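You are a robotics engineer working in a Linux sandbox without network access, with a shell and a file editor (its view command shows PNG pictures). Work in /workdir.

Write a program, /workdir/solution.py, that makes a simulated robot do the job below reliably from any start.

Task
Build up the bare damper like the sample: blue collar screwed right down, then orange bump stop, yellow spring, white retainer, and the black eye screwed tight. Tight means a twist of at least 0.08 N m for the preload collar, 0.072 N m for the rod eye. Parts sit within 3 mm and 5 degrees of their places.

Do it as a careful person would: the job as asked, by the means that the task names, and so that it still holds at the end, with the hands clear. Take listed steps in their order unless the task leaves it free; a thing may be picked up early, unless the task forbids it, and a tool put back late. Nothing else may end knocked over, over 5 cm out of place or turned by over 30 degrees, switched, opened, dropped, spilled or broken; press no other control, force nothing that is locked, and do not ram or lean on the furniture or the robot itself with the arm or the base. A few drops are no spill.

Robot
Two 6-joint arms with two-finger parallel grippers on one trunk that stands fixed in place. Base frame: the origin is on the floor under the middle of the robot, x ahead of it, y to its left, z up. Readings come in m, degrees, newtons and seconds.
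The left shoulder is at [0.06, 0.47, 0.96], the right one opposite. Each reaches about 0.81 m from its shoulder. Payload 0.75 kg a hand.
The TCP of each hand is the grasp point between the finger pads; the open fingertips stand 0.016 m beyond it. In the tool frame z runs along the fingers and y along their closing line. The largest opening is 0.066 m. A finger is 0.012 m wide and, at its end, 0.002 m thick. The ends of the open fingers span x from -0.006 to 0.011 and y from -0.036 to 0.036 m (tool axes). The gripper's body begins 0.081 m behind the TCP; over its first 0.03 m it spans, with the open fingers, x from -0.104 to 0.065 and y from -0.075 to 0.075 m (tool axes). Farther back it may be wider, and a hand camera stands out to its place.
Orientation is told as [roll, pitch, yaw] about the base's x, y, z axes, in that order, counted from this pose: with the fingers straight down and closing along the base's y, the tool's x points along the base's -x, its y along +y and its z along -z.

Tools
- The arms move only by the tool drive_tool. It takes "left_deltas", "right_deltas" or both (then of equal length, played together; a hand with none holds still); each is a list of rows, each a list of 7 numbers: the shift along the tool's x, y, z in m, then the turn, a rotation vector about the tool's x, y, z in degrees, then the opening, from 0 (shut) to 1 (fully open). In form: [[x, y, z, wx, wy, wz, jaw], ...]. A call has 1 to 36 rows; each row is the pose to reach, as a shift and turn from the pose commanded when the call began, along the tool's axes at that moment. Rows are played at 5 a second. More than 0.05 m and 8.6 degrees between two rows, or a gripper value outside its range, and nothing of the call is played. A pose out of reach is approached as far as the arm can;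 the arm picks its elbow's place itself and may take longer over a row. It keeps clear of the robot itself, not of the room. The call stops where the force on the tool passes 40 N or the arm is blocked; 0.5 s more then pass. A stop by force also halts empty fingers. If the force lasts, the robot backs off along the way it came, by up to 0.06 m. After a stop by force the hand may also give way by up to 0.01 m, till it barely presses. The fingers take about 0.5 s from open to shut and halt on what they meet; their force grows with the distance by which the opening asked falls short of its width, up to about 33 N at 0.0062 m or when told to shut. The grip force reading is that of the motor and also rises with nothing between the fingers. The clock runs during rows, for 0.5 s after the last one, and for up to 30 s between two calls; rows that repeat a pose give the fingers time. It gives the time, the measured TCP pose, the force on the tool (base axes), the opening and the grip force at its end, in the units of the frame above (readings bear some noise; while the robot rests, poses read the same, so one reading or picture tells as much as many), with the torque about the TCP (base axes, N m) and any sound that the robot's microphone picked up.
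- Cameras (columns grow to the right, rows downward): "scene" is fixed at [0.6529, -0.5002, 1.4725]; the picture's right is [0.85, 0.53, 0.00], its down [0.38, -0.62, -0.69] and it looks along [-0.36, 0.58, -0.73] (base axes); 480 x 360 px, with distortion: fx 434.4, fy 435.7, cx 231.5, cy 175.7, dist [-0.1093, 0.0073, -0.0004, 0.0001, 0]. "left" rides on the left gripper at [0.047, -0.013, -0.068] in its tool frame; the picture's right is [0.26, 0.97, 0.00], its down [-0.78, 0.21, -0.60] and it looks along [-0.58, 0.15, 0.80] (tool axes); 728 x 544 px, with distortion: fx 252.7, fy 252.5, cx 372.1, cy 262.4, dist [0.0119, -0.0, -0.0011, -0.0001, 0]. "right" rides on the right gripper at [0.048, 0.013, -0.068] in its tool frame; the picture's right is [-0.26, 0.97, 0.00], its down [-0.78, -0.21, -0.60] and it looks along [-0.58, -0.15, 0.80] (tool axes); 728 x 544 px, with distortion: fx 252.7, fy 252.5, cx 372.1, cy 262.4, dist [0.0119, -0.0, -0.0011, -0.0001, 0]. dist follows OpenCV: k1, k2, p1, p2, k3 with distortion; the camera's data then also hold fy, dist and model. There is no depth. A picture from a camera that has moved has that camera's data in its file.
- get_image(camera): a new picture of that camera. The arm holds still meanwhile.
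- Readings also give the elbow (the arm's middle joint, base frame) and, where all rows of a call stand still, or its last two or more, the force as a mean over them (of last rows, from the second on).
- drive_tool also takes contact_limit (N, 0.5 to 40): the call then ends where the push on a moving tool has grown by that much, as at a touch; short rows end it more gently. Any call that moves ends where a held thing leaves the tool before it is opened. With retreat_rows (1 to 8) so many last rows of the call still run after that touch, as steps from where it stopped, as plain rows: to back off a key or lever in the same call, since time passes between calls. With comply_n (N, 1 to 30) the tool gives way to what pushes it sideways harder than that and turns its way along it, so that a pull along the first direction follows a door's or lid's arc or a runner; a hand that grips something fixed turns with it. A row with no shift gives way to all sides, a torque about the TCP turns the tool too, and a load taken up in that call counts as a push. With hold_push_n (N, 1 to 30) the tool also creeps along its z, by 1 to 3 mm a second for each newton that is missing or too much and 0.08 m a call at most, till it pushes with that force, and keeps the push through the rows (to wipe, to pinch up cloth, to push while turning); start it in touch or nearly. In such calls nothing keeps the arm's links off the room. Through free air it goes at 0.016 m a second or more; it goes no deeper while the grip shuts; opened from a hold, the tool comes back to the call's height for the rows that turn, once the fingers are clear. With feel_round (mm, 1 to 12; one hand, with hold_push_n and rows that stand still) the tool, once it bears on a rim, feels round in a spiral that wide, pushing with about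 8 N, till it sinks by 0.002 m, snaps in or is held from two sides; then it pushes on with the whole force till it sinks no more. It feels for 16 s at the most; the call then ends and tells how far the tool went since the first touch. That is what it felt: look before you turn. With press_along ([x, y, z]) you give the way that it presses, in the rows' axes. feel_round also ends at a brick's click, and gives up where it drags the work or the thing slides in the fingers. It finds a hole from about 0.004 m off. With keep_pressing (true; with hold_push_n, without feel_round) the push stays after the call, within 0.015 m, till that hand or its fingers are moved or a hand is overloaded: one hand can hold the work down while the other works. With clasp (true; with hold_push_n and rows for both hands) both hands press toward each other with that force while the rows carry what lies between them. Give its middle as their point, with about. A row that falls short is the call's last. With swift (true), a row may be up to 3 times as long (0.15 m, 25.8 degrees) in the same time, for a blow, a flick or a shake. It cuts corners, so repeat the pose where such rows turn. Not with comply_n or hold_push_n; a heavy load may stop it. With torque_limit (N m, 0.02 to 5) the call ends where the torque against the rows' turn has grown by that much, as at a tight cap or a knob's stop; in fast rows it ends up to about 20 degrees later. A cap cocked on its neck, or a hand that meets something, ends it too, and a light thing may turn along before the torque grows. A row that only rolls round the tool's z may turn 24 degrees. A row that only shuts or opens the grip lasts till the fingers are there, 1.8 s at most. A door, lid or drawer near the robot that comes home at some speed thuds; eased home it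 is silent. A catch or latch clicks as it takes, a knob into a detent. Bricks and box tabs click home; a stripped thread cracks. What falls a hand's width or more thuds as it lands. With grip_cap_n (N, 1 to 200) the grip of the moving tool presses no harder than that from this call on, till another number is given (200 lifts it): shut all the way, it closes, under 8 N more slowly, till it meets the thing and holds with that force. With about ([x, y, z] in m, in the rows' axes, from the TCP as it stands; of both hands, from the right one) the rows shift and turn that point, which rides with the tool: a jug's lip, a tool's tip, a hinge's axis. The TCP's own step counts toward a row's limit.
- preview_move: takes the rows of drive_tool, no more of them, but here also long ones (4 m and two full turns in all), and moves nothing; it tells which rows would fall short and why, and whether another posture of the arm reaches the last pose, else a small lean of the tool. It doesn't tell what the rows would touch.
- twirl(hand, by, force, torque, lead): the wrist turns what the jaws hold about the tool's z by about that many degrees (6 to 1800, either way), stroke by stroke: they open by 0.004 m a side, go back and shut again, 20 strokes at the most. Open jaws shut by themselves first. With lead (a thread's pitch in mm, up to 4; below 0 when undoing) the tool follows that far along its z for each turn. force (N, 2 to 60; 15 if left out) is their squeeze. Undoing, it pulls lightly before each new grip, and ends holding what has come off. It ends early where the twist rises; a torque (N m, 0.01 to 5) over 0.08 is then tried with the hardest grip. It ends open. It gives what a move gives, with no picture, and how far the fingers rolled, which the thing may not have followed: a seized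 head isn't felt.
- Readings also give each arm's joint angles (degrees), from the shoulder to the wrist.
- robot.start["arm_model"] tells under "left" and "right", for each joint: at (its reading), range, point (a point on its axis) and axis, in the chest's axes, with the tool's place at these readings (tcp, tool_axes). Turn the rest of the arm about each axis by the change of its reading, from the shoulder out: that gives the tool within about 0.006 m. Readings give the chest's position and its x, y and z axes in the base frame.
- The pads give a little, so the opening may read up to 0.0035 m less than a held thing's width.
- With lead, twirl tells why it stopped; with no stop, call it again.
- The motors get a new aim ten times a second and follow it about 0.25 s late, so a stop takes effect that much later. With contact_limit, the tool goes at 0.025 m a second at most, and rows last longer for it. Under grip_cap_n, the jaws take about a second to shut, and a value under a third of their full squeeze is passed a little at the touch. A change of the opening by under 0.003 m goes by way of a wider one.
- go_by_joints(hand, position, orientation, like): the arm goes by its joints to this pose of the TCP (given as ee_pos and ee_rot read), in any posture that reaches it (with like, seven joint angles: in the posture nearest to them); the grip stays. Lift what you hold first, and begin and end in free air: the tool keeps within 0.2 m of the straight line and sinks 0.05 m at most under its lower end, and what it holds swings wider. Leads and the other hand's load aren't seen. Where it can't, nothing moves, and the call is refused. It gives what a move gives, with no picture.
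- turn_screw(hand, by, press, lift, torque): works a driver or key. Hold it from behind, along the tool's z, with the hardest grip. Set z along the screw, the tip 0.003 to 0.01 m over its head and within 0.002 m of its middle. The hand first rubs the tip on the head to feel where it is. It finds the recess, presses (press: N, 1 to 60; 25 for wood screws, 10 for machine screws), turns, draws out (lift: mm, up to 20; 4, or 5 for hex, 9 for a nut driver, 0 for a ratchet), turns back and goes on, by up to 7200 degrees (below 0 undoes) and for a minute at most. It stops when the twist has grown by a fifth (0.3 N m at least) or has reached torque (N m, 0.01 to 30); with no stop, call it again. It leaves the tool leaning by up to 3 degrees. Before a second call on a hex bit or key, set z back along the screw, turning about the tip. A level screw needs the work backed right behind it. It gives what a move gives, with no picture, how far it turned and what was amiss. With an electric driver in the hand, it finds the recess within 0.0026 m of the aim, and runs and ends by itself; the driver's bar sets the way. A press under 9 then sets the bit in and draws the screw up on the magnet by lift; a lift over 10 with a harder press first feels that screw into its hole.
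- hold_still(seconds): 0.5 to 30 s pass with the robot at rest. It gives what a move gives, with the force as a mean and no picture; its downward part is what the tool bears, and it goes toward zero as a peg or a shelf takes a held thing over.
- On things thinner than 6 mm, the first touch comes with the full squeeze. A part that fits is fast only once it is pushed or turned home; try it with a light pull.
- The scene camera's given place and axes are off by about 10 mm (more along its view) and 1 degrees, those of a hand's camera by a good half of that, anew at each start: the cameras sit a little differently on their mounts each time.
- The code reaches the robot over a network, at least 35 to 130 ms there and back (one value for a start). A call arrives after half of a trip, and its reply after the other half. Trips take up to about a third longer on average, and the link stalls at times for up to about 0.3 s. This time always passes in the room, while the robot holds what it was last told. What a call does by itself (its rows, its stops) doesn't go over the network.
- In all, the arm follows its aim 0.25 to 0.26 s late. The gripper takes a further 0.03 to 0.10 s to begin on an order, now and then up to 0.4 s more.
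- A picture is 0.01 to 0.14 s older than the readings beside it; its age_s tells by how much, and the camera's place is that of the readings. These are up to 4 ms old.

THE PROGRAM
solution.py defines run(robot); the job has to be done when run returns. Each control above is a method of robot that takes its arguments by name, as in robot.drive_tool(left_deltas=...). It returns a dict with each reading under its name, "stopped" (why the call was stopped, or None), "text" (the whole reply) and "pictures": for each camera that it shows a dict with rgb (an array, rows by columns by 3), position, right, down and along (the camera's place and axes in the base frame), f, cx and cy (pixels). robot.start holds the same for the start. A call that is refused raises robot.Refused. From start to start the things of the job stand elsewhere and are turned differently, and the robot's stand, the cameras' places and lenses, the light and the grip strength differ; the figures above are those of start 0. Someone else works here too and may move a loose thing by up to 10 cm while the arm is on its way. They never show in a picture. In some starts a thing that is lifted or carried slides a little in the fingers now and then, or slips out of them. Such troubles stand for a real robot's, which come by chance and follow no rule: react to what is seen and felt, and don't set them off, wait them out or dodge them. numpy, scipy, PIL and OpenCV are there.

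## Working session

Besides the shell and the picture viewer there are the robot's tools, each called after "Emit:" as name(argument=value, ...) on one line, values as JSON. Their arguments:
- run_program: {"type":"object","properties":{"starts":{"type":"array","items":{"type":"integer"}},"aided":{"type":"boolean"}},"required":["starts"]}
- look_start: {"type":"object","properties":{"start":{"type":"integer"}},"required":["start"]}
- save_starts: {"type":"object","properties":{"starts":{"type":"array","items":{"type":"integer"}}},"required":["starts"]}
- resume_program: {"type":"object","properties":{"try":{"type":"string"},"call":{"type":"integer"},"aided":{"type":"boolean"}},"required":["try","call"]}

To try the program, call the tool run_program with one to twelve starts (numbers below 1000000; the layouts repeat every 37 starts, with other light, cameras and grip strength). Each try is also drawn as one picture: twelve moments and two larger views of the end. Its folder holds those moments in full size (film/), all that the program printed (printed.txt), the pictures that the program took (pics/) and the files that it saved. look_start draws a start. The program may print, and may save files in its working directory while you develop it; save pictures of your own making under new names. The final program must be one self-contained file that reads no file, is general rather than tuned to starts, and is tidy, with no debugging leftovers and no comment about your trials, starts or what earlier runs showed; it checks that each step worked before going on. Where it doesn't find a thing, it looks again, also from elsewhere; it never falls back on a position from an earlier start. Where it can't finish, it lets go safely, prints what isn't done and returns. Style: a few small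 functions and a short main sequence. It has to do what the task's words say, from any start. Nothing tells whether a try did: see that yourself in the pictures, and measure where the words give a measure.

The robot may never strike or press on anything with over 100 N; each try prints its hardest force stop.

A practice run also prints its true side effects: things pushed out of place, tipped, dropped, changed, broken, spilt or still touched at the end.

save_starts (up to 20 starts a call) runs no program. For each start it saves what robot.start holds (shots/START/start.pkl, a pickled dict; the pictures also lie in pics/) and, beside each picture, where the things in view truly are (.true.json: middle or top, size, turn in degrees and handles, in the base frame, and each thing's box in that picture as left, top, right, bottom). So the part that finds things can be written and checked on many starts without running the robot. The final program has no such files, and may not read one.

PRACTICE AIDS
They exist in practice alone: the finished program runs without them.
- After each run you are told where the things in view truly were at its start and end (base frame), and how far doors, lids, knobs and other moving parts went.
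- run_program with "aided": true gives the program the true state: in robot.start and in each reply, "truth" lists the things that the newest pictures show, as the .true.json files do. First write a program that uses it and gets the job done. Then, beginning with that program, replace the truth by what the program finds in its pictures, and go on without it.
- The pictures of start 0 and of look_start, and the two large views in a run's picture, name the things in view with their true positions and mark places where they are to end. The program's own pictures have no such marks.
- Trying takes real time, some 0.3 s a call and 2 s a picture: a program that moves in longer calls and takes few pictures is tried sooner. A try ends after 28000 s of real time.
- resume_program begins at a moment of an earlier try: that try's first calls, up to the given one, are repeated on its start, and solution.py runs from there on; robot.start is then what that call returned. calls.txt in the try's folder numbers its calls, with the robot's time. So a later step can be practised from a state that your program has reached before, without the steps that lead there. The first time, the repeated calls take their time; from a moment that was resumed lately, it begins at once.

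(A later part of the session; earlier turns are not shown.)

```bash
cd /workdir; cat src/40_calibration.py src/50_parts.py
```

```text
# ---------------------------------------------------------------- the stands, and calibration on them

PLATE = np.array([0.028, 0.036, 0.0065])        # half sides and thickness
SCREWS = [(x, y, 0.0077) for x in (-0.02, 0.02) for y in (-0.028, 0.028)]
BLOCK, CAP, THREAD = (0.022, 0.007, 0.024), (0.0125, 0.024, 0.035), (0.011, 0.035, 0.0515)
BODY, ROD = (0.0103, 0.0515, 0.0865), (0.0029, 0.0865, 0.1335)
BUILT = (0.017, 0.035, 0.155)                   # all that a finished damper carries
SPREAD = np.r_[deg([1.5, 1, 1, 3, 2, 3]), [0.007] * 3, deg([0.7] * 3)]


def stand_edges(eye, cover):
    """The edges of a stand that show from the eye; `cover` lists cylinders that hide its column."""
    corners = PLATE[:2] * np.array([(1, 1), (-1, 1), (-1, -1), (1, -1)])
    edges = []
    for a, b in zip(corners, np.roll(corners, -1, axis=0)):
        height = 0 if (eye[:2] - a) @ (a + b) > 0 else PLATE[2]
        edges.append(segment((*a, height), (*b, height), 12))
    edges += [circle(0.0037, 0, np.arange(6) * np.pi / 3) + [*screw, 0, 0, 0] for screw in SCREWS]
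    edges += [flanks(*CAP, eye, 2), flanks(*THREAD, eye, 4), flanks(*BODY[:2], BODY[2] - 0.002, eye, 10),
              flanks(*ROD, eye, 12)]
    edges = np.vstack(edges)
    column = [(r + 0.002, low, high) for r, low, high in (BLOCK, CAP, THREAD, BODY, ROD)]
    flat = edges[:, 2] < 0.01
    return edges[~(flat & hidden(edges[:, :3], eye, column) | hidden(edges[:, :3], eye, [BODY, *cover]))]


def finger_outline(views):
    """Signed distance, on a threefold grid, from the open fingers: they stay dark while the scene changes."""
    brightest = np.max([view.colour.mean(axis=2) for view in views], axis=0)
    labels, _ = ndimage.label(cv2.resize(brightest, None, fx=3, fy=3, interpolation=cv2.INTER_CUBIC) > 0.62)
    scene = (labels == np.bincount(labels[labels > 0]).argmax()).astype(np.uint8)
    outside, inside = (cv2.distanceTransform(m, cv2.DIST_L2, cv2.DIST_MASK_PRECISE) for m in (scene, 1 - scene))
    return (outside - inside) / 3


def finger_misfit(view):
    points = np.vstack([segment(FINGER[i], FINGER[i + 1], 10)[:, :3] for i in (0, 2, 3)]) + [0, OPENING / 2, 0]
    pixels = view.pixels(np.r_[points, points * [1, -1, 1]], view.mount) * 3 + 1
    return ndimage.map_coordinates(view.arm.outline, pixels.T[::-1], order=1, mode="nearest")


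def match_features(views):
    """Rows of two view numbers and the two rays of a feature that both views show."""
    sift = cv2.SIFT_create(1000, contrastThreshold=0.02, enable_precise_upscale=True)
    features, rows = [], []
    for view in views:
        mask = (view.arm.outline[1::3, 1::3] > 6).astype(np.uint8)
        points, looks = sift.detectAndCompute(view.rgb.mean(axis=2).astype(np.uint8), mask)
        features.append((view.rays(np.array([p.pt for p in points])), np.sqrt(looks / looks.sum(1, keepdims=True))))
    for i, j in itertools.combinations(range(len(views)), 2):
        distance = 1 - features[i][1] @ features[j][1].T
        best, two = distance.argmin(axis=1), np.partition(distance, 1, axis=1)
        good = (two[:, 0] < 0.6 * two[:, 1]) & (distance.argmin(axis=0)[best] == np.arange(len(best)))
        rows.append(np.c_[np.tile([i, j], (good.sum(), 1)), features[i][0][good], features[j][0][best[good]]])
    return np.vstack(rows)


def feature_misfit(cameras, matches):
    """How far, in about pixels, the two rays of each match pass each other."""
    A, B = cameras[matches[:, 0].astype(int)], cameras[matches[:, 1].astype(int)]
    a, b = (np.einsum("nij,nj->ni", C[:, :3, :3], ray) for C, ray in ((A, matches[:, 2:5]), (B, matches[:, 5:8])))
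    across_a, across_b = (np.cross(A[:, :3, 3] - B[:, :3, 3], ray) for ray in (a, b))
    return 250 * (across_a * b).sum(axis=1) / np.sqrt((across_a ** 2 + across_b ** 2).sum(axis=1))


class Calibration:
    """Finds both arms' errors and the two stands from fingers, matched features and the stands' edges."""

    def __init__(self, arms, views):
        self.arms, self.views, self.first = arms, list(views), {view.arm: view for view in views}
        self.stands, self.covers, self.edges = np.zeros((0, 3)), [], []
        for arm in arms:
            arm.outline = finger_outline([view for view in views if view.arm is arm])
        self.matches = np.zeros((0, 8))
        for scale in (30, 5):
            self.adjust(scale)
        self.matches = match_features(views)
        for scale in (10, 4, 1.5, 0.5):
            self.adjust(scale)
        self.matches = self.matches[abs(feature_misfit(self.cameras(), self.matches)) < 3]

    def stand(self, number):
        x, y, yaw = self.stands[number]
        return pose((x, y, TABLE), turn(yaw * UP))

    def cameras(self):
        cameras = np.empty((len(self.views), 4, 4))
        for arm in self.arms:
            own = [i for i, view in enumerate(self.views) if view.arm is arm]
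            tools = arm.fk(np.array([self.views[i].q for i in own]) + arm.errors[:6])
            cameras[own] = tools @ np.array([self.views[i].seat for i in own]) @ step(arm.errors[6:])
        return cameras

    def adjust(self, scale):
        def residuals(x):
            self.arms[0].errors, self.arms[1].errors, self.stands = x[:12], x[12:24], x[24:].reshape(-1, 3)
            cameras, stands = self.cameras(), [inv(self.stand(k)) for k in range(len(self.stands))]
            terms = [x[:24] / spread[:24], 0.7 * soften(feature_misfit(cameras, self.matches), scale)]
            terms += [soften(finger_misfit(view), scale) * max(1, scale / 2) for view in self.first.values()]
            terms += [soften(misfit(self.views[i], stands[k] @ cameras[i], found), scale) * found[:, 7]
                      for i, k, found in self.edges]
            return np.concatenate(terms)

        spread = np.r_[SPREAD, SPREAD, np.tile([0.003, 0.003, 0.03], len(self.stands))]
        start = np.r_[self.arms[0].errors, self.arms[1].errors, self.stands.ravel()]
        residuals(least_squares(residuals, start, x_scale=spread, max_nfev=12, ftol=1e-3).x)

    def measure(self, i, reach):
        view = self.views[i]
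        for k, cover in enumerate(self.covers):
            camera = inv(self.stand(k)) @ view.camera
            if norm(camera[:3, 3]) < 0.4:
                found = find_edges(view, camera, stand_edges(camera[:3, 3], cover), reach, view.linear, view.free())
                if len(found) > 15:
                    yield i, k, found

    def sight(self, view, cover):
        """The damper's pose as one close view shows it, given the cylinders that hide some of it."""
        camera, x, image, free = inv(self.stand(0)) @ view.camera, np.zeros(6), view.linear, view.free()
        spread = np.r_[[0.001] * 3, deg([0.25] * 3)]
        for reach in (4, 2.5, 1.5):
            seen = camera @ step(x)
            found = find_edges(view, seen, stand_edges(seen[:3, 3], self.covers[0] + cover), reach, image, free)
            x = refine(lambda x: np.r_[soften(misfit(view, camera @ step(x), found), reach / 4) * found[:, 7],
                                       x / spread], x, spread)
        return view.camera @ inv(camera @ step(x))

    def place_stands(self, damper, sample):
        self.stands, self.covers = np.array([damper, sample]), [[], [BUILT]]
        for reach in (5, 3, 2, 1.5):
            self.edges = [e for i in range(len(self.views)) for e in self.measure(i, reach)]
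            self.adjust(reach / 4)


def band(size, inner, outer, yaw=None):
    """An averaging kernel between two circles (radii in mm) or, given a yaw, two outlines of the plate."""
    x, y = np.mgrid[-size:size + 1, -size:size + 1]
    distance = np.hypot(x, y)
    if yaw is not None:
        distance = np.maximum(abs(x * np.cos(yaw) + y * np.sin(yaw)) - 1000 * PLATE[0],
                              abs(y * np.cos(yaw) - x * np.sin(yaw)) - 1000 * PLATE[1])
    kernel = ((distance >= inner) & (distance <= outer)).astype(np.float32)
    return kernel / kernel.sum()


def find_stands(views, grid, top):
    """Place and yaw of the bare damper's stand and of the sample's: dark plates, the sample's under yellow."""
    dark, yaws = np.clip((0.7 - top.max(axis=2)) / 0.2, 0, 1), deg(np.arange(0, 180, 3))
    scores = np.array([cv2.filter2D(dark, -1, band(56, -7, -1, yaw) - band(56, 2, 7, yaw)) for yaw in yaws])
    best, stands = scores.max(axis=0), []
    for _ in range(2):
        i, j = np.unravel_index(best.argmax(), best.shape)
        if best[i, j] < 0.7:
            raise Failed("the damper and the sample were not both found")
        stands.append([*grid[i, j], yaws[scores[:, i, j].argmax()]])
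        best[norm(grid - grid[i, j], axis=2) < 0.05] = 0

    def yellowness(stand):
        patch = np.mgrid[-0.012:0.013:0.001, -0.012:0.013:0.001].T + stand[:2]
        colour = top_view(views, patch, 0.08)
        return np.mean(colour[..., 1] - colour[..., 2])

    return sorted(stands, key=yellowness)


# ---------------------------------------------------------------- finding the parts

class Part:
    """A loose part. Its frame has the origin in the middle of its foot and z along its axis."""

    def __init__(self, name, rings, bore, seat, tips, hold, thread=0):
        self.name, self.rings, self.bore = name, np.array(rings) / 1000, bore / 1000
        self.radius, self.height = self.rings[:, 0].max(), self.rings[:, 2].max()
        self.width = 2 * self.radius - 0.0007   # what the opening reads when it is held
        self.seat = seat / 1000                 # its foot over the table when it is in place
        self.tips = tips / 1000                 # the lowest fingertip over its foot when it is picked up
        self.hold = hold / 1000                 # from the fingertips back to the middle of the grip
        self.thread = thread / 1000             # how far it is screwed down


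COLLAR = Part("blue collar", [(16.8, 0, 8.6)], bore=11.2, seat=36.7, tips=1.5, hold=3.5, thread=4.3)
STOP = Part("orange bump stop", [(7.9, 0, 12)], bore=3.2, seat=88, tips=2.5, hold=4.5)
SPRING = Part("yellow spring", [(14.4, 2, 72)], bore=12, seat=45.7, tips=48, hold=10)
RETAINER = Part("white retainer", [(11.5, 1, 5.5), (15.8, 5.5, 9)], bore=3.3, seat=114.3, tips=1.5, hold=4)
EYE = Part("black rod eye", [(6.9, 0, 16), (6.9, 16, 30)], bore=3, seat=124, tips=5, hold=5, thread=4.2)
PARTS = [COLLAR, STOP, SPRING, RETAINER, EYE]
GRID = np.moveaxis(np.mgrid[0.18:0.66:0.001, -0.42:0.40:0.001], 0, -1)


def likeness(part, colour):
    """From 0 to 1, how well colours (the table's white being 1, 1, 1) fit a part."""
    r, g, b = np.moveaxis(colour, -1, 0)
    orange = (r - g) / (r + g + 0.1)
    value = {COLLAR: lambda: ((b - r) / (b + r + 0.1) - 0.15) / 0.15,
             STOP: lambda: (orange - 0.12) / 0.08,
             SPRING: lambda: np.minimum((g - b) / (g + b + 0.1) - 0.06, 0.35 - 1.5 * orange) / 0.1,
             RETAINER: lambda: np.minimum(b - 0.4, 0.3 - abs(r - b)) / 0.15,
             EYE: lambda: np.minimum(0.55 - np.maximum(r, b), 0.25 - abs(r - b)) / 0.15}[part]()
    value = np.clip(value, 0, 1).astype(np.float32)
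    return cv2.morphologyEx(value, cv2.MORPH_CLOSE, np.ones((9, 9))) if part is SPRING else value


def outline(part, eye):
    """The edges of a part's outline seen from the eye (in its frame), each with the part on its left."""
    edges, facing = [], np.arctan2(eye[1], eye[0])
    for radius, low, high in part.rings:
        half = np.arccos(min(1, radius / norm(eye[:2])))
        near, far = np.linspace(-half, half, 18)[1:-1], np.linspace(half, 2 * np.pi - half, 22)[1:-1]
        edges.append(flanks(radius, low, high, eye, int(np.clip((high - low) * 800, 4, 20))))
        for height, above in ((low, -1), (high, 1)):
            behind = (eye[2] - height) * above > 0
            edges.append(circle(radius, height, facing + (far if behind else near)) * [1, 1, 1, *[-above * (-1) ** behind] * 3])
    edges = np.vstack(edges)
    points = edges[:, :3]
    beyond = ~hidden(points, eye, part.rings) & ~hidden(points, 2 * points - eye, part.rings)
    return edges[beyond]


def spring_shape(view, camera, within):
    """A picture of the spring with the gaps between its coils filled, for a spring about where it is expected."""
    r, g, b = np.moveaxis(view.colour, -1, 0)
    near, filled = np.zeros((2,) + r.shape, np.uint8)
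    around = np.vstack([circle(SPRING.radius + within, height, np.arange(16) * np.pi / 8)[:, :3]
                        for height in (-within, SPRING.height + within)])
    cv2.fillConvexPoly(near, cv2.convexHull(view.pixels(around, camera).round().astype(np.int32)), 1)
    labels, _ = ndimage.label(near & view.free() & (g - b > 0.27 * (g + b + 0.1)) & (r - g < 0.21 * (r + g + 0.1)),
                              np.ones((3, 3)))
    sizes = np.bincount(labels.ravel())[1:]
    if sizes.sum() > 0.03 * near.sum():
        wire = np.isin(labels, 1 + np.flatnonzero(sizes > 0.15 * sizes.max()))
        cv2.fillConvexPoly(filled, cv2.convexHull(cv2.findNonZero(wire.astype(np.uint8))), 1)
    return filled.astype(np.float32)


def agreement(part, view, camera):
    """From 0 to 1, how much the view looks as if the part were there; None where it would not show."""
    edges = outline(part, camera[:3, 3])
    pixels = view.pixels(edges[:, :3], camera)
    middle, free = view.pixels(part.height / 2 * UP, camera), view.free()
    own = likeness(part, view.colour)
    inner, outer = middle + 0.7 * (pixels - middle), pixels + unit(pixels - middle) * 0.004 * view.focus / norm(camera[:3, 3])
    shows = np.minimum(sample(free, inner[None], 0), sample(free, outer[None], 0))[0] > 0.99
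    if shows.mean() < 0.3:
        return None
    inside, outside = (sample(own, p[None, shows]).mean() for p in (inner, outer))
    if part is RETAINER:
        grey, hole = view.colour.mean(axis=2), view.pixels(part.height * UP, camera)
        darkest = np.nanmin(sample(grey, hole + np.mgrid[-2:3, -2:3].T, 1))
        return inside * np.clip(3 * (1 - darkest / np.median(sample(grey, inner[None, shows]))), 0, 1)
    return inside * (1 - outside)


def candidates(part, top):
    """The likeliest places of a part in a top view, with their scores."""
    def mean(image, inner, outer):
        return cv2.filter2D(image, -1, band(int(outer) + 1, inner, outer), borderType=cv2.BORDER_CONSTANT)

    radius, bore, table = 1000 * part.radius, 1000 * part.bore, likeness(RETAINER, top)
    if part is RETAINER:
        grey = top.mean(axis=2)
        face = mean(grey, bore + 2, radius - 2)
        rough = np.sqrt(abs(mean(grey ** 2, bore + 2, radius - 2) - face ** 2))
        scores = np.clip(2.5 * (face - mean(grey, 0, bore - 1) - 3 * rough) / (face + 0.1), 0, 1)
        scores *= mean(table, bore + 2, radius + 8) ** 2
    else:
        scores = mean(likeness(part, top), 0 if part in (SPRING, EYE) else bore + 0.5, radius)
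        scores *= (0.1 + 0.9 * mean(table, radius + 3, radius + 10)) ** (1 if part is SPRING else 2)
    for _ in range(5):
        best = np.unravel_index(scores.argmax(), scores.shape)
        yield GRID[best], scores[best]
        scores[norm(GRID - GRID[best], axis=2) < 0.01] = 0


def rank_places(part, views, top, stands):
    """Places where the part may stand, best first, with how well the top view and the single views bear it out."""
    ranked = []
    for (x, y), score in candidates(part, top):
        place = pose((x, y, TABLE))
        votes = [agreement(part, view, inv(place) @ view.camera) for view in views
                 if not any(hidden(np.array([[x - a, y - b, part.height / 2]]), view.camera[:3, 3] - (a, b, TABLE),
                                   [(BUILT[0], 0, BUILT[2])])[0] for a, b, _ in stands)]
        votes = [vote for vote in votes if vote is not None and np.isfinite(vote)]
        if votes and norm(stands[:, :2] - (x, y), axis=1).min() > 0.03:
            ranked.append((max(score, 0) ** 0.5 * np.percentile(votes, 45), place))
    return sorted(ranked, key=lambda entry: -entry[0])


def part_edges(part, eye):
    edges = outline(part, eye)
    if part is EYE:
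        return edges[edges[:, 2] < part.rings[0, 2] - 0.001]
    if part is SPRING:
        return edges
    return np.r_[edges, circle(part.bore, part.height, np.arange(20) * np.pi / 10) * [1, 1, 1, -1, -1, -1]]


def all_edges(part, eye):
    """The same with the near rim of a flat top, which lies within the outline."""
    rim = circle(part.radius, part.height, np.arctan2(eye[1], eye[0]) + np.linspace(-1.2, 1.2, 18))
    return part_edges(part, eye) if part in (SPRING, EYE) else np.r_[part_edges(part, eye), rim]


def contrast(part, view, camera, within):
    """A function that tells how well the part's colour ends at its edges, for a camera pose and shifts in pixels."""
    grey = view.colour.mean(axis=2)
    own = {RETAINER: lambda: grey, EYE: lambda: -np.log(np.clip(grey, 0.03, 0.7)),
           SPRING: lambda: spring_shape(view, camera, within)}.get(part, lambda: likeness(part, view.colour))()
    own = cv2.GaussianBlur(np.where(view.free(), own, np.nan), (3, 3), 0)

    def scores(camera, shifts=np.zeros((1, 2))):
        edges = part_edges(part, camera[:3, 3])
        pixels, normals = edge_pixels(view, camera, edges)
        inside, outside = (sample(own, pixels + k * normals + shifts[:, None]) for k in (2, -2))
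        steps = np.nan_to_num(inside - outside)
        if part is RETAINER:
            steps = np.clip(steps, -0.03, np.where(norm(edges[:, :2], axis=1) < 0.005, 0.5, 0.05))
        return steps, normals

    return scores


def best_shift(part, view, camera, within):
    """The rays, in the part's frame, to where it is expected and to where its outline lies on its colour."""
    size = min(int(within * view.focus[0] / norm(camera[:3, 3])), 45)
    shifts = np.mgrid[-size:size + 1, -size:size + 1].reshape(2, -1).T
    steps, _ = contrast(part, view, camera, within)(camera, shifts)
    middle = view.pixels(part.height / 2 * UP, camera)
    return view.rays(np.array([middle, middle + shifts[steps.sum(axis=1).argmax()]])) @ camera[:3, :3].T


def slide(part, view, camera):
    """How far a held part lies higher on its axis than expected."""
    scores, rises = contrast(part, view, camera, 0.02), np.arange(-2.2 * part.hold, 0.007, 0.0005)
    support = [steps[0] @ abs(normals[:, 1]) for steps, normals in (scores(pose(-rise * UP) @ camera) for rise in rises)]
    return rises[np.argmax(np.where(abs(rises) < 0.0016, 1.3, 1) * support + 1e-3 * (abs(rises) < 0.0003))]


def fit_part(part, sights, guess, spread, within, held=False):
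    """The part's pose that fits its edges best.

    `sights` pairs views with their cameras' poses, in the same frame as `guess`. `spread` tells how far the
    guess may be off along and about that frame's axes; `within` how far it is sought for in the last view.
    """
    def placed(x):
        return pose(guess[:3, 3] + x[:3], turn(x[3:]) @ guess[:3, :3])

    def residuals(x, found, scale):
        terms = [soften(misfit(view, inv(placed(x)) @ camera, f), scale) * f[:, 7] for (view, camera), f in zip(sights, found)]
        return np.concatenate(terms + [x / spread])

    view, camera = sights[-1]
    own = inv(guess) @ camera
    before, after = (guess[:3, :3] @ ray for ray in best_shift(part, view, own, within))
    distance, across = norm(own[:3, 3] - part.height / 2 * UP), np.eye(3) - np.outer(after, after)
    weights = np.diag(1e-4 / np.array(spread[:3]))
    x = np.r_[np.linalg.lstsq(np.r_[across, weights], np.r_[-distance * across @ before, 0, 0, 0])[0], 0, 0, 0]
    images = [(spring_shape(view, inv(placed(x)) @ camera, 0.004) if part is SPRING else view.colour, view.free(held))
              for view, camera in sights]
    for reach in (4, 3, 2, 1.5):
        cameras = [inv(placed(x)) @ camera for _, camera in sights]
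        found = [find_edges(view, camera, all_edges(part, camera[:3, 3]), reach, *image)
                 for (view, _), camera, image in zip(sights, cameras, images)]
        x = refine(lambda x: residuals(x, found, reach / 4), x, spread)
    return placed(x)


def height_on_rod(part, view, camera):
    """The height of a part's foot on the damper: where its rims lie on the strongest edges of the view."""
    if part is SPRING:
        image = spring_shape(view, pose(-part.seat * UP) @ camera, 0.01)[..., None]
    else:
        image = np.dstack([view.colour, likeness(part, view.colour)])
    image = cv2.GaussianBlur(np.where(view.free()[..., None], image, np.nan), (0, 0), 1.2)

    def support(height):
        own = pose(-height * UP) @ camera
        edges = all_edges(part, own[:3, 3])
        pixels, normals = edge_pixels(view, own, edges[norm(edges[:, :2], axis=1) > part.bore + 0.001])
        change = np.diff(sample(image, pixels + np.multiply.outer((-1.5, 1.5), normals)), axis=0)
        return np.nansum(np.sqrt(abs(change.reshape(len(pixels), -1))) * abs(normals[:, 1:]))

    return max(np.arange(part.seat - 0.003, ROD[2] if part is STOP else part.seat + 0.012, 0.00025), key=support)
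```

```bash
cd /workdir; cat src/60_plan.py src/70_hold.py
```

```text
# ---------------------------------------------------------------- choosing grasps

LEANS = (25, 15, 35, 45, 5)                     # degrees by which the fingers point away from the camera's side
PAD = 0.003                                     # the middle of the pads along the tool's x


def grasp(part, lean):
    """The tool's pose in the frame of the part that it holds."""
    axes = attitude(0, -lean, 0)
    height = part.tips + part.hold * np.cos(deg(lean)) + 0.005 * np.sin(deg(lean))
    return pose(height * UP - axes @ [PAD, 0, 0.016 - part.hold], axes)


def spot(place, yaw, rise=0):
    """An upright frame at a place, or some way over it."""
    return pose(np.asarray(place) + rise * UP, turn(yaw * UP))


def lattice(xs, ys, zs):
    return np.array(list(itertools.product(xs, ys, zs))) / 1000


HAND = np.vstack([lattice((-20, 8, 35), range(-75, 76, 15), (-78, -100)), lattice((45, 58, 70), (-30, -10, 10, 30), (-62, -90)),
                  lattice((-104, -80, -55), (-22, 0, 22), (-100, -135)),
                  lattice((-35, 0, 35), (-40, 0, 40), range(-120, -241, -30))])


def hand_points(opening):
    """Points on the hand, in the tool's frame."""
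    finger = np.vstack([lattice(np.linspace(-3 - 25 * s, 9 + 22 * s, 3), (0, 2 + 22 * s), [16 - 70 * s])
                        for s in np.linspace(0, 1, 8)]) + [0, opening / 2, 0]
    return np.vstack([finger, finger * [1, -1, 1], HAND])


def clearance(arm, T, points, posts):
    """The least distance from the hand and forearm to upright posts (rows of x, y, radius, top)."""
    forearm = arm.points[1] + np.outer(np.linspace(0.7, 1, 7), arm.wrist(T)) - 0.035 * UP
    points = np.r_[carry(T, points), forearm]
    posts = posts[norm(posts[:, :2] - T[:2, 3], axis=1) < 0.3]
    aside = norm(points[:, None, :2] - posts[:, :2], axis=2) - posts[:, 2]
    return np.maximum(aside, points[:, 2:] - TABLE - posts[:, 3]).min(initial=1)


def crowding(room):
    return np.inf if room < 0.002 else 3 * max(0, 1 - room / 0.014)


def best_pick(arm, part, place, lean, posts):
    """The cost and yaw of the best way to stand the hand round a part on the table."""
    best, hold, points = (np.inf, 0), grasp(part, lean), hand_points(2 * part.radius + 0.018)
    for swing in sorted(range(-120, 121, 15), key=abs):
        yaw, cost = arm.heading(place) + deg(swing), abs(swing) / 90
        poses = [spot(place, yaw, rise) @ hold for rise in (0, 0.03, 0.07, 0.11, 0.15)]
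        if cost < best[0] and max(map(arm.overreach, poses[:2])) < 0 and all(map(arm.bent, poses)):
            cost += crowding(min(clearance(arm, arm.drawn_in(T), points, posts) for T in poses))
            best = min(best, (cost, yaw))
    return best


def mount_yaws(arm, part, foot, lean, posts):
    """The widest run of yaws at which the hand can lead a part from over the rod down to its seat."""
    hold, points, runs = grasp(part, lean), hand_points(2 * part.radius + 0.02), [[]]
    if part is COLLAR and lean < LEANS[0]:
        return []                               # the rod would meet the gripper's body
    for yaw in arm.heading(foot) + deg(np.arange(-75, 76, 5)):
        low, high = (spot(foot, yaw, rise) @ hold for rise in (part.seat, ROD[2] + 0.015))
        if max(map(arm.overreach, (low, high))) < 0 and arm.bent(low) and clearance(arm, low, points, posts) > 0.012:
            runs[-1].append(yaw)
        else:
            runs.append([])
    return max(runs, key=len)


def mount_cost(part, yaws):
    if len(yaws) < (13 if part in (COLLAR, EYE) else 3):
        return np.inf
    return max(0, 2.5 - yaws[-1] + yaws[0]) * (1.5 if part in (COLLAR, EYE) else 0.5)


# ---------------------------------------------------------------- a part in the hand

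IN_HAND = [0.0012, 0.0003, 0.0012, 0.01, 0.01, 0.01]
SPOTS = np.mgrid[-5:5.1:0.25, -4:4.1:0.25].reshape(2, -1).T / 1000     # away from the camera, and across
SHOULDER = 0.118                                # where the rod's thread ends
SWAY = deg([0.7, 0, 0, 0, 0, 0])
PITCH = 0.001                                   # of both threads
GENTLE, FIRM = 0.05, 0.2                        # torques that end a stroke: to find a thread's end, to tighten


class Hold:
    """A part between the fingers of an arm, and the work on the damper with it."""

    def __init__(self, calibration, arm, part, lean, yaws=(0,)):
        self.calibration, self.arm, self.part, self.lean, self.yaws = calibration, arm, part, lean, yaws
        self.seat = inv(grasp(part, lean))      # the part's pose in the tool's frame
        self.foot, self.yaw = calibration.stand(0)[:3, 3], self.middle

    @property
    def middle(self):
        return self.yaws[len(self.yaws) // 2]

    @property
    def place(self):
        return self.arm.tool @ self.seat

    @property
    def height(self):
        return self.place[2, 3] - self.foot[2]

    def at(self, height, yaw=None, aside=(0, 0)):
        """The tool's pose for the part on the damper's axis."""
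        return spot(self.foot, self.yaw if yaw is None else yaw, height) @ pose((*aside, 0)) @ inv(self.seat)

    def holds(self):
        return self.arm.jaw == 0 and abs(self.arm.width - self.part.width) < 0.003

    def feel(self):
        if not self.holds():
            raise Failed("it is not in the fingers")

    def look(self):
        """Follows any slide of the part in the fingers."""
        self.feel()
        view = View(self.arm)
        rise = slide(self.part, view, inv(self.seat) @ view.mount)
        before = self.seat[:3, 3].copy()  # dev
        self.seat = self.seat @ pose(rise * (abs(rise) > 0.002) * UP)
        self.seat[1, 3] = 0
        self.seat[:3, 3] = fit_part(self.part, [(view, view.mount)], self.seat, IN_HAND, 0.0015, held=True)[:3, 3]
        risen = (grasp(self.part, self.lean) @ self.seat)[2, 3]
        print('  in hand', round(rise * 1000, 1), ((self.seat[:3, 3] - before) @ self.seat[:3, :3] * 1000).round(1), round(risen * 1000, 1), TRUTH(self.part, self.place))  # dev
        if abs(risen) > max(self.part.hold, 0.0045):
            raise Failed("it slid in the fingers")
        return view

    def sight(self, view):
        """Finds the damper's axis at the part's height anew; gives the damper's pose."""
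        height = self.place[2, 3] - TABLE
        stand = self.calibration.sight(view, [(self.part.radius, height, height + self.part.height)])
        self.foot = carry(stand, (height - 0.012) * UP) - (height - 0.012) * UP
        return stand

    def lower(self, height, pace=0.004, **options):
        self.arm.move(self.at(height), pace, rest=2, **options)
        self.feel()

    def peck(self, top, aside):
        """Lines the part up just over a height and lets the shoulder alone lower it; True if it goes on."""
        arm, point = self.arm, self.seat[:3, 3]
        T, J = arm.jacobian(arm.q + arm.errors[:6])
        way = J[:3, 1] + np.cross(J[3:, 1], T[:3, :3] @ point)
        entry = carry(self.at(top, aside=aside), point)
        arm.settle(entry + 0.005 * way / way[2], point, within=(0.0006, 0.002), tries=6)
        before = self.place[:3, 3]  # dev
        arm.lead[1:3] = 1, 0
        aim = np.r_[arm.aim[0], (arm.q + arm.lag(arm.lead))[1:3], arm.aim[3:]]
        sink = self.height - top + 0.004
        for count in range(6):
            height, aim[1], sink = self.height, aim[1] - sink / way[2], 0.003
            arm.drive([(arm.aim + aim) / 2] + [aim] * 3, free=False)
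            print('  peck', (aside * 1000).round(1), ((before - self.foot) @ turn(self.yaw * UP) * 1000).round(1), ((self.place[:3, 3] - self.foot) @ turn(self.yaw * UP) * 1000).round(1))  # dev
            if self.height < top - 0.0025:
                return True
            if count >= 2 and height - self.height < 0.0003:
                break
        return False

    def caught(self):
        """True if the rod keeps the part from following the arm from side to side; then that is where it is."""
        self.lower(ROD[2] - 0.007, free=False)
        aim, places = self.arm.aim, []
        for way in (1, -1, 0):
            self.arm.drive([aim + way * SWAY] * 3, free=False)
            places.append(self.place[:3, 3])
        print('  sway', (norm((places[0] - places[1])[:2]) * 1000).round(1), ((np.mean(places, axis=0) - self.foot) @ turn(self.yaw * UP) * 1000).round(1), TRUTH(self.part))  # dev
        if norm((places[0] - places[1])[:2]) > 0.55 * SWAY[0] * norm((self.foot - self.arm.points[1])[:2]):
            return False
        self.seat[:3, 3] += (self.foot - np.mean(places, axis=0)) * [1, 1, 0] @ self.arm.tool[:3, :3]
        return True

    def slip_over(self, top):
        """Brings the part's hole over what ends at that height, each time trying the likeliest spot that is left."""
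        odds, drift = np.exp(-0.5 * norm(SPOTS / (0.0016, 0.0012), axis=1) ** 2), np.zeros(2)
        for count in range(16):
            self.lower(top + 0.011, free=count == 0)
            if count % 2 == 0:
                self.sight(self.look())
            aside = SPOTS[odds.argmax()]
            if self.peck(top, aside - drift) and (top < ROD[2] or self.caught()):
                return
            landed = carry(inv(spot(self.foot, self.yaw)), self.place[:3, 3])[:2]
            odds *= 1 - 0.75 * np.exp(-(norm(SPOTS - landed, axis=1) / 0.001) ** 4)
            drift += np.clip(landed - aside, -0.002, 0.002) / 2
        raise Failed("it does not go on")

    def swing(self, yaw, height, pace=7.5, **options):
        """Turns the hand about the damper's axis, by `pace` degrees a row; True if it met resistance."""
        start, last = self.height, self.yaw + (yaw_of(self.place) - self.yaw + np.pi) % (2 * np.pi) - np.pi
        steps = np.linspace(0, 1, int(abs(yaw - last) / deg(pace)) + 2)[1:]
        self.yaw = yaw
        return bool(self.arm.follow([self.at(start + (height - start) * min(1, 3 * s), last + s * (yaw - last))
                                     for s in steps], **options)["stopped"])

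    def let_go(self):
        self.arm.grip(2 * self.part.radius + 0.014)
        self.seat = inv(grasp(self.part, self.lean))

    def take(self, height, yaw):
        """Grips the part where it sits on the damper."""
        height -= 0.0015 * (self.part is COLLAR)
        self.swing(yaw, height + 0.001)
        self.arm.settle(self.foot + height * UP, self.seat[:3, 3], within=(0.0015, 0.0028))
        self.arm.grip(0)
        self.feel()

    def stroke(self, by, push, pace, torque):
        """Turns the part clockwise by up to an angle; gives the angle and whether it met that torque."""
        start = self.yaw
        stopped = self.swing(max(self.yaws[0], start - by), self.height - push, pace, free=False, torque_limit=torque)
        return (start - yaw_of(self.place) + 1) % (2 * np.pi) - 1, stopped

    def screw(self, left):
        """Turns the part down by about so far: till two gentle strokes in a row stop, then three times firmly."""
        tight, stopped = 0, False
        for count in range(60):
            if tight < 2:
                angle, stopped = self.stroke(deg(60) if stopped or left < 0 else np.pi, 0.003 if count < 3 else 0.001, 7.5, GENTLE)
            else:
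                angle, stopped = self.stroke(deg(50), 0, 3, FIRM)
            left -= PITCH * angle / (2 * np.pi)
            tight = tight + 1 if stopped or (tight >= 2 and left < 0.001) else 0
            print('  stroke', count, tight, ((self.place[:3, 3] - self.foot) * 1000).round(1), round(np.degrees(angle)), round(left * 1000, 1), self.arm.width, 'stop' * stopped, TRUTH(self.part))  # dev
            if tight == 5:
                return
            if left < -0.004:
                break
            self.let_go()
            self.take(self.part.seat + max(0, left), self.yaws[-1])
        raise Failed("it does not get tight")

    def work_past(self, height, times):
        """Presses the part down to a height, twisting it to and fro so that it comes off any edge that it hangs on."""
        for count in range(10):
            yaw = np.clip(self.middle + deg(30) * (-1) ** count, self.yaws[0], self.yaws[-1])
            extra = 0.001 * count * (self.height > height)
            self.swing(yaw, min(self.height, height) - 0.004 - extra, free=False)
            self.feel()
            print('  twist', ((self.place[:3, 3] - self.foot) * 1000).round(1), self.arm.reply[self.arm.name + '_ft_force'], TRUTH(self.part), TRUTH(SPRING))  # dev
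            times -= self.height < height
            if not times:
                return True
        return False

    def lead_down(self, height):
        """Leads the part from a height on the damper down to its seat."""
        part = self.part
        if part is RETAINER:
            self.work_past(part.seat + 0.0017, 2)
            return
        if part is STOP and self.height > SHOULDER - 0.004 and not self.work_past(SHOULDER - 0.004, 1):
            return
        if part is SPRING:
            self.lower(part.seat + 0.009, free=False)
            self.sight(self.look())
            self.arm.settle(self.foot + (part.seat + 0.004) * UP, self.seat[:3, 3], (0.0006, 0.003), 5, free=False)
        self.lower(min(self.height, part.seat + part.thread) - 0.001, free=False)
        print('  down', ((self.place[:3, 3] - self.foot) * 1000).round(1), TRUTH(part))  # dev
        if part.thread:
            self.screw(min(height - part.seat, part.thread))

    def seen_height(self):
        view = View(self.arm)
        return height_on_rod(self.part, view, inv(self.sight(view)) @ view.camera)

    def work_home(self, height):
        """Brings the part down from a height, lets go, and sees that it sits on its seat."""
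        for _ in range(4):
            self.lead_down(height)
            felt = self.height - (0 if self.part is RETAINER else 0.004)
            self.let_go()
            height = max(self.seen_height(), felt)
            print('  seen', round((height - self.part.seat) * 1000, 1), round((felt - self.part.seat) * 1000, 1), TRUTH(self.part))  # dev
            if height < self.part.seat + 0.002:
                return
            self.take(height, self.middle)
        raise Failed("it does not come down to its seat")
```

```bash
cd /workdir; cat src/80_job.py
```

```text
# ---------------------------------------------------------------- the job

SURVEY = [((0.30, 0.20, 1.02), (0, -15, -20)), ((0.28, 0.10, 1.00), (0, -20, 5)), ((0.36, 0.06, 0.97), (0, -10, 45)),
          ((0.34, 0.00, 0.98), (0, -5, -55)), ((0.42, 0.10, 0.97), (15, 10, -45)), ((0.45, 0.12, 0.98), (0, -15, -100)),
          ((0.50, 0.20, 0.98), (0, -20, -140)), ((0.32, 0.22, 0.96), (0, -35, -55))]      # for the left arm
VARIED = [((0, 0, 0), 0), ((-0.03, 0.03, 0), 15), ((0.02, -0.03, 0), -15)]              # shifts and turns of those
CLEAR = 0.175                                   # height over the table at which things may pass anywhere
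ATTEMPTS = 6
ON_TABLE = [0.01, 0.01, 0.001, 1e-4, 1e-4, 1e-4]


def mirrored(arm, position, angles):
    return pose(np.multiply(position, [1, arm.side, 1]), attitude(*np.multiply(angles, [arm.side, 1, arm.side])))


class Bench:
    """What is known of the arms and of the things on the table."""

    def __init__(self, robot):
        self.arms = [Arm(robot, "right"), Arm(robot, "left")]
        self.places, self.clutter, self.bare = {}, np.zeros((0, 4)), []
        self.mounted, self.brought, self.tours = [], None, 0

    def park(self, arm):
        home = mirrored(arm, (0.25, 0.38, 1.05), (0, 0, 0))
        if norm(gap(home, arm.tool)[:3]) > 0.05:
            arm.move(home, pace=0.045)

    def use(self, arm):
        self.park(self.arms[arm is self.arms[0]])

    def look_round(self):
        """Pictures of the table from both hands, each time from somewhat other places."""
        shift, spin = VARIED[self.tours % len(VARIED)]
        self.tours, views = self.tours + 1, []
        for arm in self.arms:
            self.use(arm)
            for position, angles in SURVEY:
                station = mirrored(arm, np.add(position, shift), np.add(angles, (0, 0, spin)))
                arm.move(arm.drawn_in(station), pace=0.045, jaw=OPENING, rest=4)
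                views.append(View(arm))
        return views

    def survey(self):
        """Finds the errors of the arms, the two stands and the parts."""
        for _ in VARIED:
            with suppress(Failed):
                views = self.look_round()
                self.calibration = Calibration(self.arms, views)
                self.calibration.place_stands(*find_stands(views, GRID, top_view(views, GRID, 0.006)))
                return self.take_stock(views)
        raise Failed("the damper and the sample were not both found")

    def take_stock(self, views):
        """Finds the parts that are still loose, what else stands in the hands' way, and where the table is bare."""
        top, self.places = top_view(views, GRID, 0.009), {}
        for part in PARTS[len(self.mounted):]:
            for score, place in rank_places(part, views, top, self.calibration.stands)[:1]:
                print('  stock', part.name, round(score, 2), TRUTH(part, place))  # dev
                if score > 0.42:
                    self.places[part] = place[:3, 3]
        cells = GRID[::8, ::8][(cv2.blur(top[..., 0], (5, 5)) < 0.5)[::8, ::8] & (top[::8, ::8, 0] > 0)]
        for x, y, radius, _ in self.posts(clutter=False):
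            cells = cells[norm(cells - (x, y), axis=1) > radius + 0.008]
        self.clutter = np.c_[cells, np.tile([0.006, 0.055], (len(cells), 1))]
        bare = cv2.blur(likeness(RETAINER, top), (70, 70), borderType=cv2.BORDER_CONSTANT) > 0.93
        self.bare = GRID[::40, ::40][bare[::40, ::40]]

    @property
    def foot(self):
        """The middle of the damper's stand, on the table."""
        return self.calibration.stand(0)[:3, 3]

    def posts(self, without=None, damper=True, clutter=True):
        """What stands on the table, as rows of x, y, radius and top."""
        rows = [(*place[:2], part.radius + 0.001, part.height) for part, place in self.places.items()
                if part is not without]
        for k in range(not damper, 2):
            shapes = [(0.044, 0.008), (BLOCK[0], BLOCK[2]), (CAP[0], BODY[2]), (ROD[0], ROD[2])]
            shapes += [(radius, top) for radius, _, top in self.calibration.covers[k]]
            rows += [(*self.calibration.stands[k, :2], *shape) for shape in shapes]
        return np.vstack([rows] + [self.clutter] * clutter)

    def plan(self, part, place):
        """The cheapest way to bring a part from a place to the damper: its cost, the hold, the yaw at the table."""
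        best = np.inf, None, None
        for arm, lean in itertools.product(self.arms, LEANS):
            yaws = mount_yaws(arm, part, self.foot, lean, self.posts(part, damper=False))
            cost, yaw = mount_cost(part, yaws) + abs(lean - LEANS[0]) / 12, None
            if cost < best[0] and place is not None:
                extra, yaw = best_pick(arm, part, place, lean, self.posts(part))
                cost += extra
            if cost < best[0]:
                best = cost, Hold(self.calibration, arm, part, lean, yaws), yaw
        return best

    def set_out(self, part):
        """If a part stands awkwardly for the hand that is to mount it, first sets it down in the open."""
        place, posts = self.places[part], self.posts(part)
        direct = self.plan(part, place)[0]
        if direct < 2:
            return
        picks = [(*best_pick(arm, part, place, lean, posts), arm, lean) for arm in self.arms for lean in LEANS]
        cost, yaw, arm, lean = min(picks, key=lambda pick: pick[0] + abs(pick[3] - LEANS[0]) / 40)
        spots = [np.r_[xy, TABLE] for xy in self.bare if (norm(posts[:, :2] - xy, axis=1) - posts[:, 2]).min() > 0.04]
        for free in sorted(spots, key=lambda free: norm(free - self.foot * [0.7, 1, 1]))[:25]:
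            extra, free_yaw = best_pick(arm, part, free, lean, posts)
            if extra < 1 and cost + extra + 1 + self.plan(part, free)[0] < min(direct, cost + 5):
                print(part.name, 'set out', round(direct, 2), round(cost, 2), arm.name, lean, free)  # dev
                held = Hold(self.calibration, arm, part, lean)
                self.bring(held, yaw, lambda: self.put_down(held, spot(free, free_yaw)))
                self.withdraw(arm)
                self.places[part] = free
                return

    def travel(self, arm, T, below=0.02, **options):
        """Goes to a pose over all things; `below` is how far the load hangs under the TCP."""
        height = TABLE + CLEAR + below
        for end in (arm.tool, T):
            arm.move(arm.drawn_in(pose(max(0, height - end[2, 3]) * UP) @ end), **options)
        arm.move(T, rest=3, **options)

    def withdraw(self, arm):
        """Opens the fingers and lifts the hand straight up."""
        for _ in range(3):
            with suppress(Failed):
                if arm.jaw == 0:
                    arm.grip(arm.width + 0.016)
                rise = TABLE + CLEAR + 0.02 - arm.tool[2, 3]
                if rise > 0.01:
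                    arm.move(arm.drawn_in(pose(rise * UP) @ arm.tool), pace=0.015, free=False)
                return

    def pick(self, held, yaw):
        """Goes down on a part, looking at it on the way, and grips it. Gives the pose in which it stood."""
        arm, part, hold = held.arm, held.part, inv(held.seat)
        place, views = pose(self.places[part]), []
        self.use(arm)
        self.travel(arm, arm.drawn_in(spot(place[:3, 3], yaw, 0.05 if part is SPRING else 0.075) @ hold), jaw=OPENING)
        for rise, within, least in ((0.028, 0.012, 0.4), (0.007, 0.008, 0.3), (0, 0.005, 0.25)):
            views.append(View(arm))
            place = fit_part(part, [(view, view.camera) for view in views], place, ON_TABLE, within)
            matches = [agreement(part, view, inv(place) @ view.camera) or 0 for view in views]
            print('  place', np.round(matches, 2), TRUTH(part, place))  # dev
            if not (matches[-1] > least and matches[0] > 0.4):
                raise Failed("it is not where it was")
            target = spot(place[:3, 3], yaw, rise) @ hold
            if rise:
                arm.move(target, pace=0.008, rest=2, jaw=2 * part.radius + 0.018)
            arm.settle(target[:3, 3], within=(0.002, 0.004) if rise else (0.0008, 0.001))
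        arm.grip(0)
        print('  grip', (gap(target, arm.tool) * 1000).round(1), arm.width)  # dev
        held.seat = inv(arm.tool) @ spot(place[:3, 3], yaw)
        held.seat[1, 3] = 0
        held.feel()
        return spot(place[:3, 3], yaw)

    def put_down(self, held, place):
        arm, hold = held.arm, inv(held.seat)
        if norm(held.place[:2, 3] - place[:2, 3]) > 0.015:
            self.travel(arm, arm.drawn_in(pose(0.03 * UP) @ place @ hold), below=hold[2, 3])
        arm.move(pose(0.008 * UP) @ place @ hold, pace=0.008, rest=3)
        arm.move(pose(-0.001 * UP) @ place @ hold, pace=0.003, rest=3, free=False)
        held.let_go()

    def bring(self, held, yaw, deliver):
        """Picks a part up and delivers it; if that fails while it is still held, it is put back."""
        place = self.pick(held, yaw)
        try:
            held.arm.move(held.arm.drawn_in(pose(0.03 * UP) @ held.arm.tool), pace=0.008, rest=3)
            held.look()
            deliver()
        except Failed:
            if held.holds():
                self.put_down(held, place)
            raise

    def thread_on(self, held):
        """Carries a part to the damper and slips it over the rod."""
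        self.travel(held.arm, held.at(ROD[2] + 0.02), below=inv(held.seat)[2, 3])
        self.brought = held.part
        if held.part in (COLLAR, SPRING):
            held.sight(held.look())
        held.slip_over({COLLAR: BODY[2], SPRING: STOP.seat + STOP.height}.get(held.part, ROD[2]))

    def regrip(self, held):
        """Grips a part that has come to lie on the damper; gives its height."""
        part = held.part
        self.use(held.arm)
        self.travel(held.arm, held.at(ROD[2] + 0.02), jaw=2 * part.radius + 0.02)
        held.arm.move(held.at(part.seat + 0.008), pace=0.008, rest=3)
        view = View(held.arm)
        height = height_on_rod(part, view, inv(held.sight(view)) @ view.camera)
        held.take(height, held.yaw)
        return height

    def mount(self, part):
        """Puts a part, from the table or from where it lies on the damper, on its seat."""
        if part in self.places:
            self.set_out(part)
        elif part is not self.brought:
            raise Failed("it was not found")
        cost, held, yaw = self.plan(part, self.places.get(part))
        if held is None:
            raise Failed("no hand can bring it to the damper")
        print(part.name, 'plan', round(cost, 2), held.arm.name, held.lean, yaw and round(np.degrees(yaw)), np.degrees([held.yaws[0], held.yaws[-1]]).round())  # dev
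        if part in self.places:
            self.bring(held, yaw, lambda: self.thread_on(held))
            held.work_home(ROD[2])
        else:
            held.work_home(self.regrip(held))
        self.withdraw(held.arm)
        self.places.pop(part, None)
        self.mounted.append(part)
        self.calibration.covers[0].append((part.radius, part.seat, part.seat + part.height))

    def install(self, part):
        """Mounts one part; after a mishap it looks round and starts again."""
        for _ in range(ATTEMPTS):
            try:
                return self.mount(part)
            except Failed as trouble:
                print(f"The {part.name}: {trouble}.")
                EVENT(part, trouble)  # dev
                for arm in self.arms:
                    self.withdraw(arm)
                self.take_stock(self.look_round())
        raise Failed(f"the {part.name} could not be put on")


def run(robot):
    bench = Bench(robot)
    try:
        bench.survey()
        CHECK('survey', bench)  # dev
        for part in PARTS:
            bench.install(part)
        print("The damper is built up.")
    except (Failed, robot.Refused) as trouble:
        print(f"Stopped: {trouble}. Not done: {', '.join(part.name for part in PARTS[len(bench.mounted):])}.")
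    for arm in bench.arms:
        with suppress(Failed, robot.Refused):
            bench.withdraw(arm)
            bench.park(arm)
```

```bash
cd /workdir; cat dev_solution.py; cat build.py; cat lib.py; cat harness.py; cat off.py; cat t_v.py; cat t_log.py; cat ed.py
```

```text
import sys
sys.path.insert(0,'/workdir')
import harness

run=harness.wrap(harness.lib.run)
"""python build.py [out] : concatenates src/*.py without the dev lines"""
import glob,sys
text=''.join(l for f in sorted(glob.glob('/workdir/src/*.py')) for l in open(f) if not l.rstrip().endswith('# dev'))
out=sys.argv[1] if len(sys.argv)>1 else '/workdir/final.py'
open(out,'w').write(text);compile(text,out,'exec');print(out,text.count('\n'),'lines')
import glob
for _f in sorted(glob.glob('/workdir/src/*.py')): exec(compile(open(_f).read(),_f,'exec'))
np.set_printoptions(precision=3,suppress=True,linewidth=200)
"""dev harness: checkpoints for resume_program"""
import pickle,glob,os,sys,traceback,time
import lib
from lib import *
from rec import Rec
def getpart(n): return [p for p in PARTS if p.name==n][0]
Part.__reduce__=lambda s:(getpart,(s.name,))
class P(pickle.Pickler):
    def persistent_id(s,o): return 'robot' if isinstance(o,Rec) else None
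def calls(robot): return robot.base+len([e for e in robot.log if e[0] not in('note','start') and 'refused' not in e[2]])
def dbg(*a,**k):
    with open('dbg.txt','a') as f: print(*a,file=f,**k)
if "runs" in os.getcwd() or os.path.basename(sys.argv[0]) in ("replay.py",) or not os.path.basename(sys.argv[0]).startswith(("t_","-")): lib.print=dbg
def save(robot,name,state):
    n=calls(robot)
    with open(f'ck_{name}.pkl','wb') as f: P(f).dump((n,state))
    dbg(f'== checkpoint {name} call {n}')
def load(robot,run,name):
    class U(pickle.Unpickler):
        def persistent_load(s,i): return robot
    n,state=U(open(f'/workdir/runs/{run}/ck_{name}.pkl','rb')).load()
    if robot is not None: robot.base=n
    for a in (state if isinstance(state,Bench) else state[0]).arms:
        if not hasattr(a,'band'): a.band=np.array([a.bias-SLACK,a.bias+SLACK]);a.lead=np.zeros(6)
    return state
def wrap(f):
    def run(robot):
        robot=Rec(robot);robot.base=0
        def TRUTH(part,place=None):
            t=tr(robot,TN[part.name])
            if not t: return 'T?'
            if place is None: return f"T{np.round(np.array(t['centre'])*1000).astype(int)} y{t['yaw']:.0f} t{t['tilt']}"
            if sys._getframe(1).f_code.co_name=='pick': lib.GAUGE[part.name]=carry(place,(0.037 if part is SPRING else part.height/2)*UP)-t['centre']
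            return f"E{((carry(place,(0.037 if part is SPRING else part.height/2)*UP)-t['centre'])*1000).round(1)} t{t['tilt']}/{np.degrees(np.arccos(min(1,place[2,2]))):.0f}"
        lib.TRUTH=TRUTH
        lib.CHECK=lambda n,state:save(robot,n,state)
        def EVENT(part,trouble):
            last=[e for e in robot.log if e[0]=='drive_tool' and 'time' in e[2]][-1]
            h='left' if 'left_deltas' in last[1] else 'right'
            m=f"!! call {calls(robot)} {part.name}: {trouble} hand z{last[2][h+'_ee_pos'][2]} {TRUTH(part)}";print(m);dbg(m)
        lib.EVENT=EVENT
        try: f(robot)
        except Exception as e: dbg(traceback.format_exc());print(repr(e))
        robot.save()
        print(' | '.join(p.name.split()[-1]+' '+TRUTH(p) for p in PARTS))
    return run
def tr(robot,name):
    for t in robot.truth or []:
        if t['name']==name: return t
TN={'blue collar':'preload collar','orange bump stop':'bump stop','yellow spring':'coil spring','white retainer':'spring retainer','black rod eye':'rod eye'}
def tell(robot,part,label=''):
    t=tr(robot,TN[part.name])
    print('  TRUTH',label,part.name,t and {k:t[k] for k in('centre','yaw','tilt','foot_top_z')})
_drive=Arm.drive
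def drive(s,aims,*a,**k):
    q0,a0=s.q.copy(),s.aim.copy()
    r=_drive(s,aims,*a,**k)
    if isinstance(s.robot,Rec): s.robot.note('drive',s.name,a0,np.array(aims),q0,s.q.copy(),s.band.copy())
    return r
Arm.drive=drive
lib.EXTRA=0
_look=Hold.look
def look(s):
    robot=s.arm.robot;before=s.seat.copy();view=_look(s)
    if isinstance(robot,Rec):
        if not hasattr(s,'first'): s.first=before
        with open('looks.pkl','ab') as f: pickle.dump(dict(n=calls(robot),part=s.part.name,before=before,after=s.seat.copy(),first=s.first,tool=s.arm.tool,truth=tr(robot,TN[s.part.name]),gauge=lib.GAUGE.get(s.part.name),lean=s.lean),f)
    return view
Hold.look=look
lib.GAUGE={}
from lib import *
import logs,time,pickle,sys
from montage import montage
class Fake:
    def __init__(s,start): s.start=start
def replay(run):
    L=logs.load(run);R=Fake(L[0][2]);arms=[Arm(R,'right'),Arm(R,'left')];vs=[]
    for h,r,p,t in logs.shots(L):
        a=arms[h=='left'];a.read(r);v=View(a,p);v.truth=t;vs.append(v)
    return L,arms,vs
def u8(im): return (np.clip(im*215,0,255)).astype(np.uint8)
def show(view,pts,sc=5,box=None,pad=12,cols=((255,0,0),(0,255,0),(0,255,255))):
    if box is None:
        al=np.vstack(pts);lo=al.min(0)-pad;hi=al.max(0)+pad;box=(max(0,int(lo[0])),max(0,int(lo[1])),min(728,int(hi[0])),min(544,int(hi[1])))
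    im=cv2.resize(view.rgb[box[1]:box[3],box[0]:box[2]].astype(np.uint8),None,fx=sc,fy=sc,interpolation=cv2.INTER_CUBIC)
    for P,c in zip(pts,cols):
        for u in P: cv2.circle(im,tuple(((u+.5-box[:2])*sc-.5).round().astype(int).tolist()),1,c,-1)
    return im
def pe(e): return f'{np.degrees(e[:6]).round(2)} {(e[6:9]*1000).round(1)} {np.degrees(e[9:]).round(2)}'
def views_of(run,ck='survey'):
    "bench at a checkpoint and all views of the run (calibrated), each with .n (call number), .truth, .file"
    import harness
    b=harness.load(None,run,ck);L=logs.load(run);vs=[];last=L[0][2];n=0
    for name,kw,r in L[1:]:
        if name=='note': continue
        n+=1
        if name=='get_image':
            a=b.arms[kw['camera']=='left'];a.read(last);v=View(a,r['pictures'][kw['camera']]);v.n=n;v.truth={t['name']:t for t in r.get('truth') or []};v.file=r['file'];vs.append(v)
        elif 'time' in r: last=r
    return b,vs
import sys
from off import *
b,vs=views_of(sys.argv[1])
ns=list(map(int,sys.argv[2:]))
print([v.n for v in vs])
ims=[cv2.resize(v.rgb[150:430,200:520],None,fx=1.5,fy=1.5,interpolation=cv2.INTER_CUBIC) for v in vs if v.n in ns]
from PIL import Image
if ims: Image.fromarray(np.hstack(ims)).save('/tmp/v.png')
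import sys,logs,numpy as np
L=logs.pickle.load(open(f'runs/{sys.argv[1]}/log.pkl','rb'))
a=int(sys.argv[2]) if len(sys.argv)>2 else 0
b=int(sys.argv[3]) if len(sys.argv)>3 else 10**9
n=0
for name,kw,r in L[1:]:
    if name=='note': continue
    n+=1
    if n<a or n>b or name=='get_image': continue
    if 'refused' in r: print(n,name,r);continue
    h='left' if 'left_deltas' in kw or kw.get('hand')=='left' else 'right'
    rows=kw.get(h+'_deltas',[[0]*7])
    print(n,h[0],len(rows),np.round(np.array(rows[-1])*[1000,1000,1000,1,1,1,66],1),'|',r['time'],np.round(r[h+'_ee_pos'],4),r[h+'_joint angles'],'F',r[h+'_ft_force'],'M',r[h+'_moment'],r[h+'_grip_width'],r[h+'_gripper_force'],r['stopped'] or '',{k:v for k,v in kw.items() if 'deltas' not in k} or '')
def sub(p,*pairs):
    p='/workdir/src/'+p if '/' not in p else p;s=open(p).read()
    for a,b in pairs:
        assert s.count(a)==1,(p,a[:70],s.count(a))
        s=s.replace(a,b)
    open(p,'w').write(s)
def between(p,a,b,new):
    "replaces from the start of a up to (not including) b; b=None: to the end"
    p='/workdir/src/'+p;s=open(p).read();i=s.index(a);j=s.index(b,i+1) if b else len(s)
    open(p,'w').write(s[:i]+new+s[j:])
```

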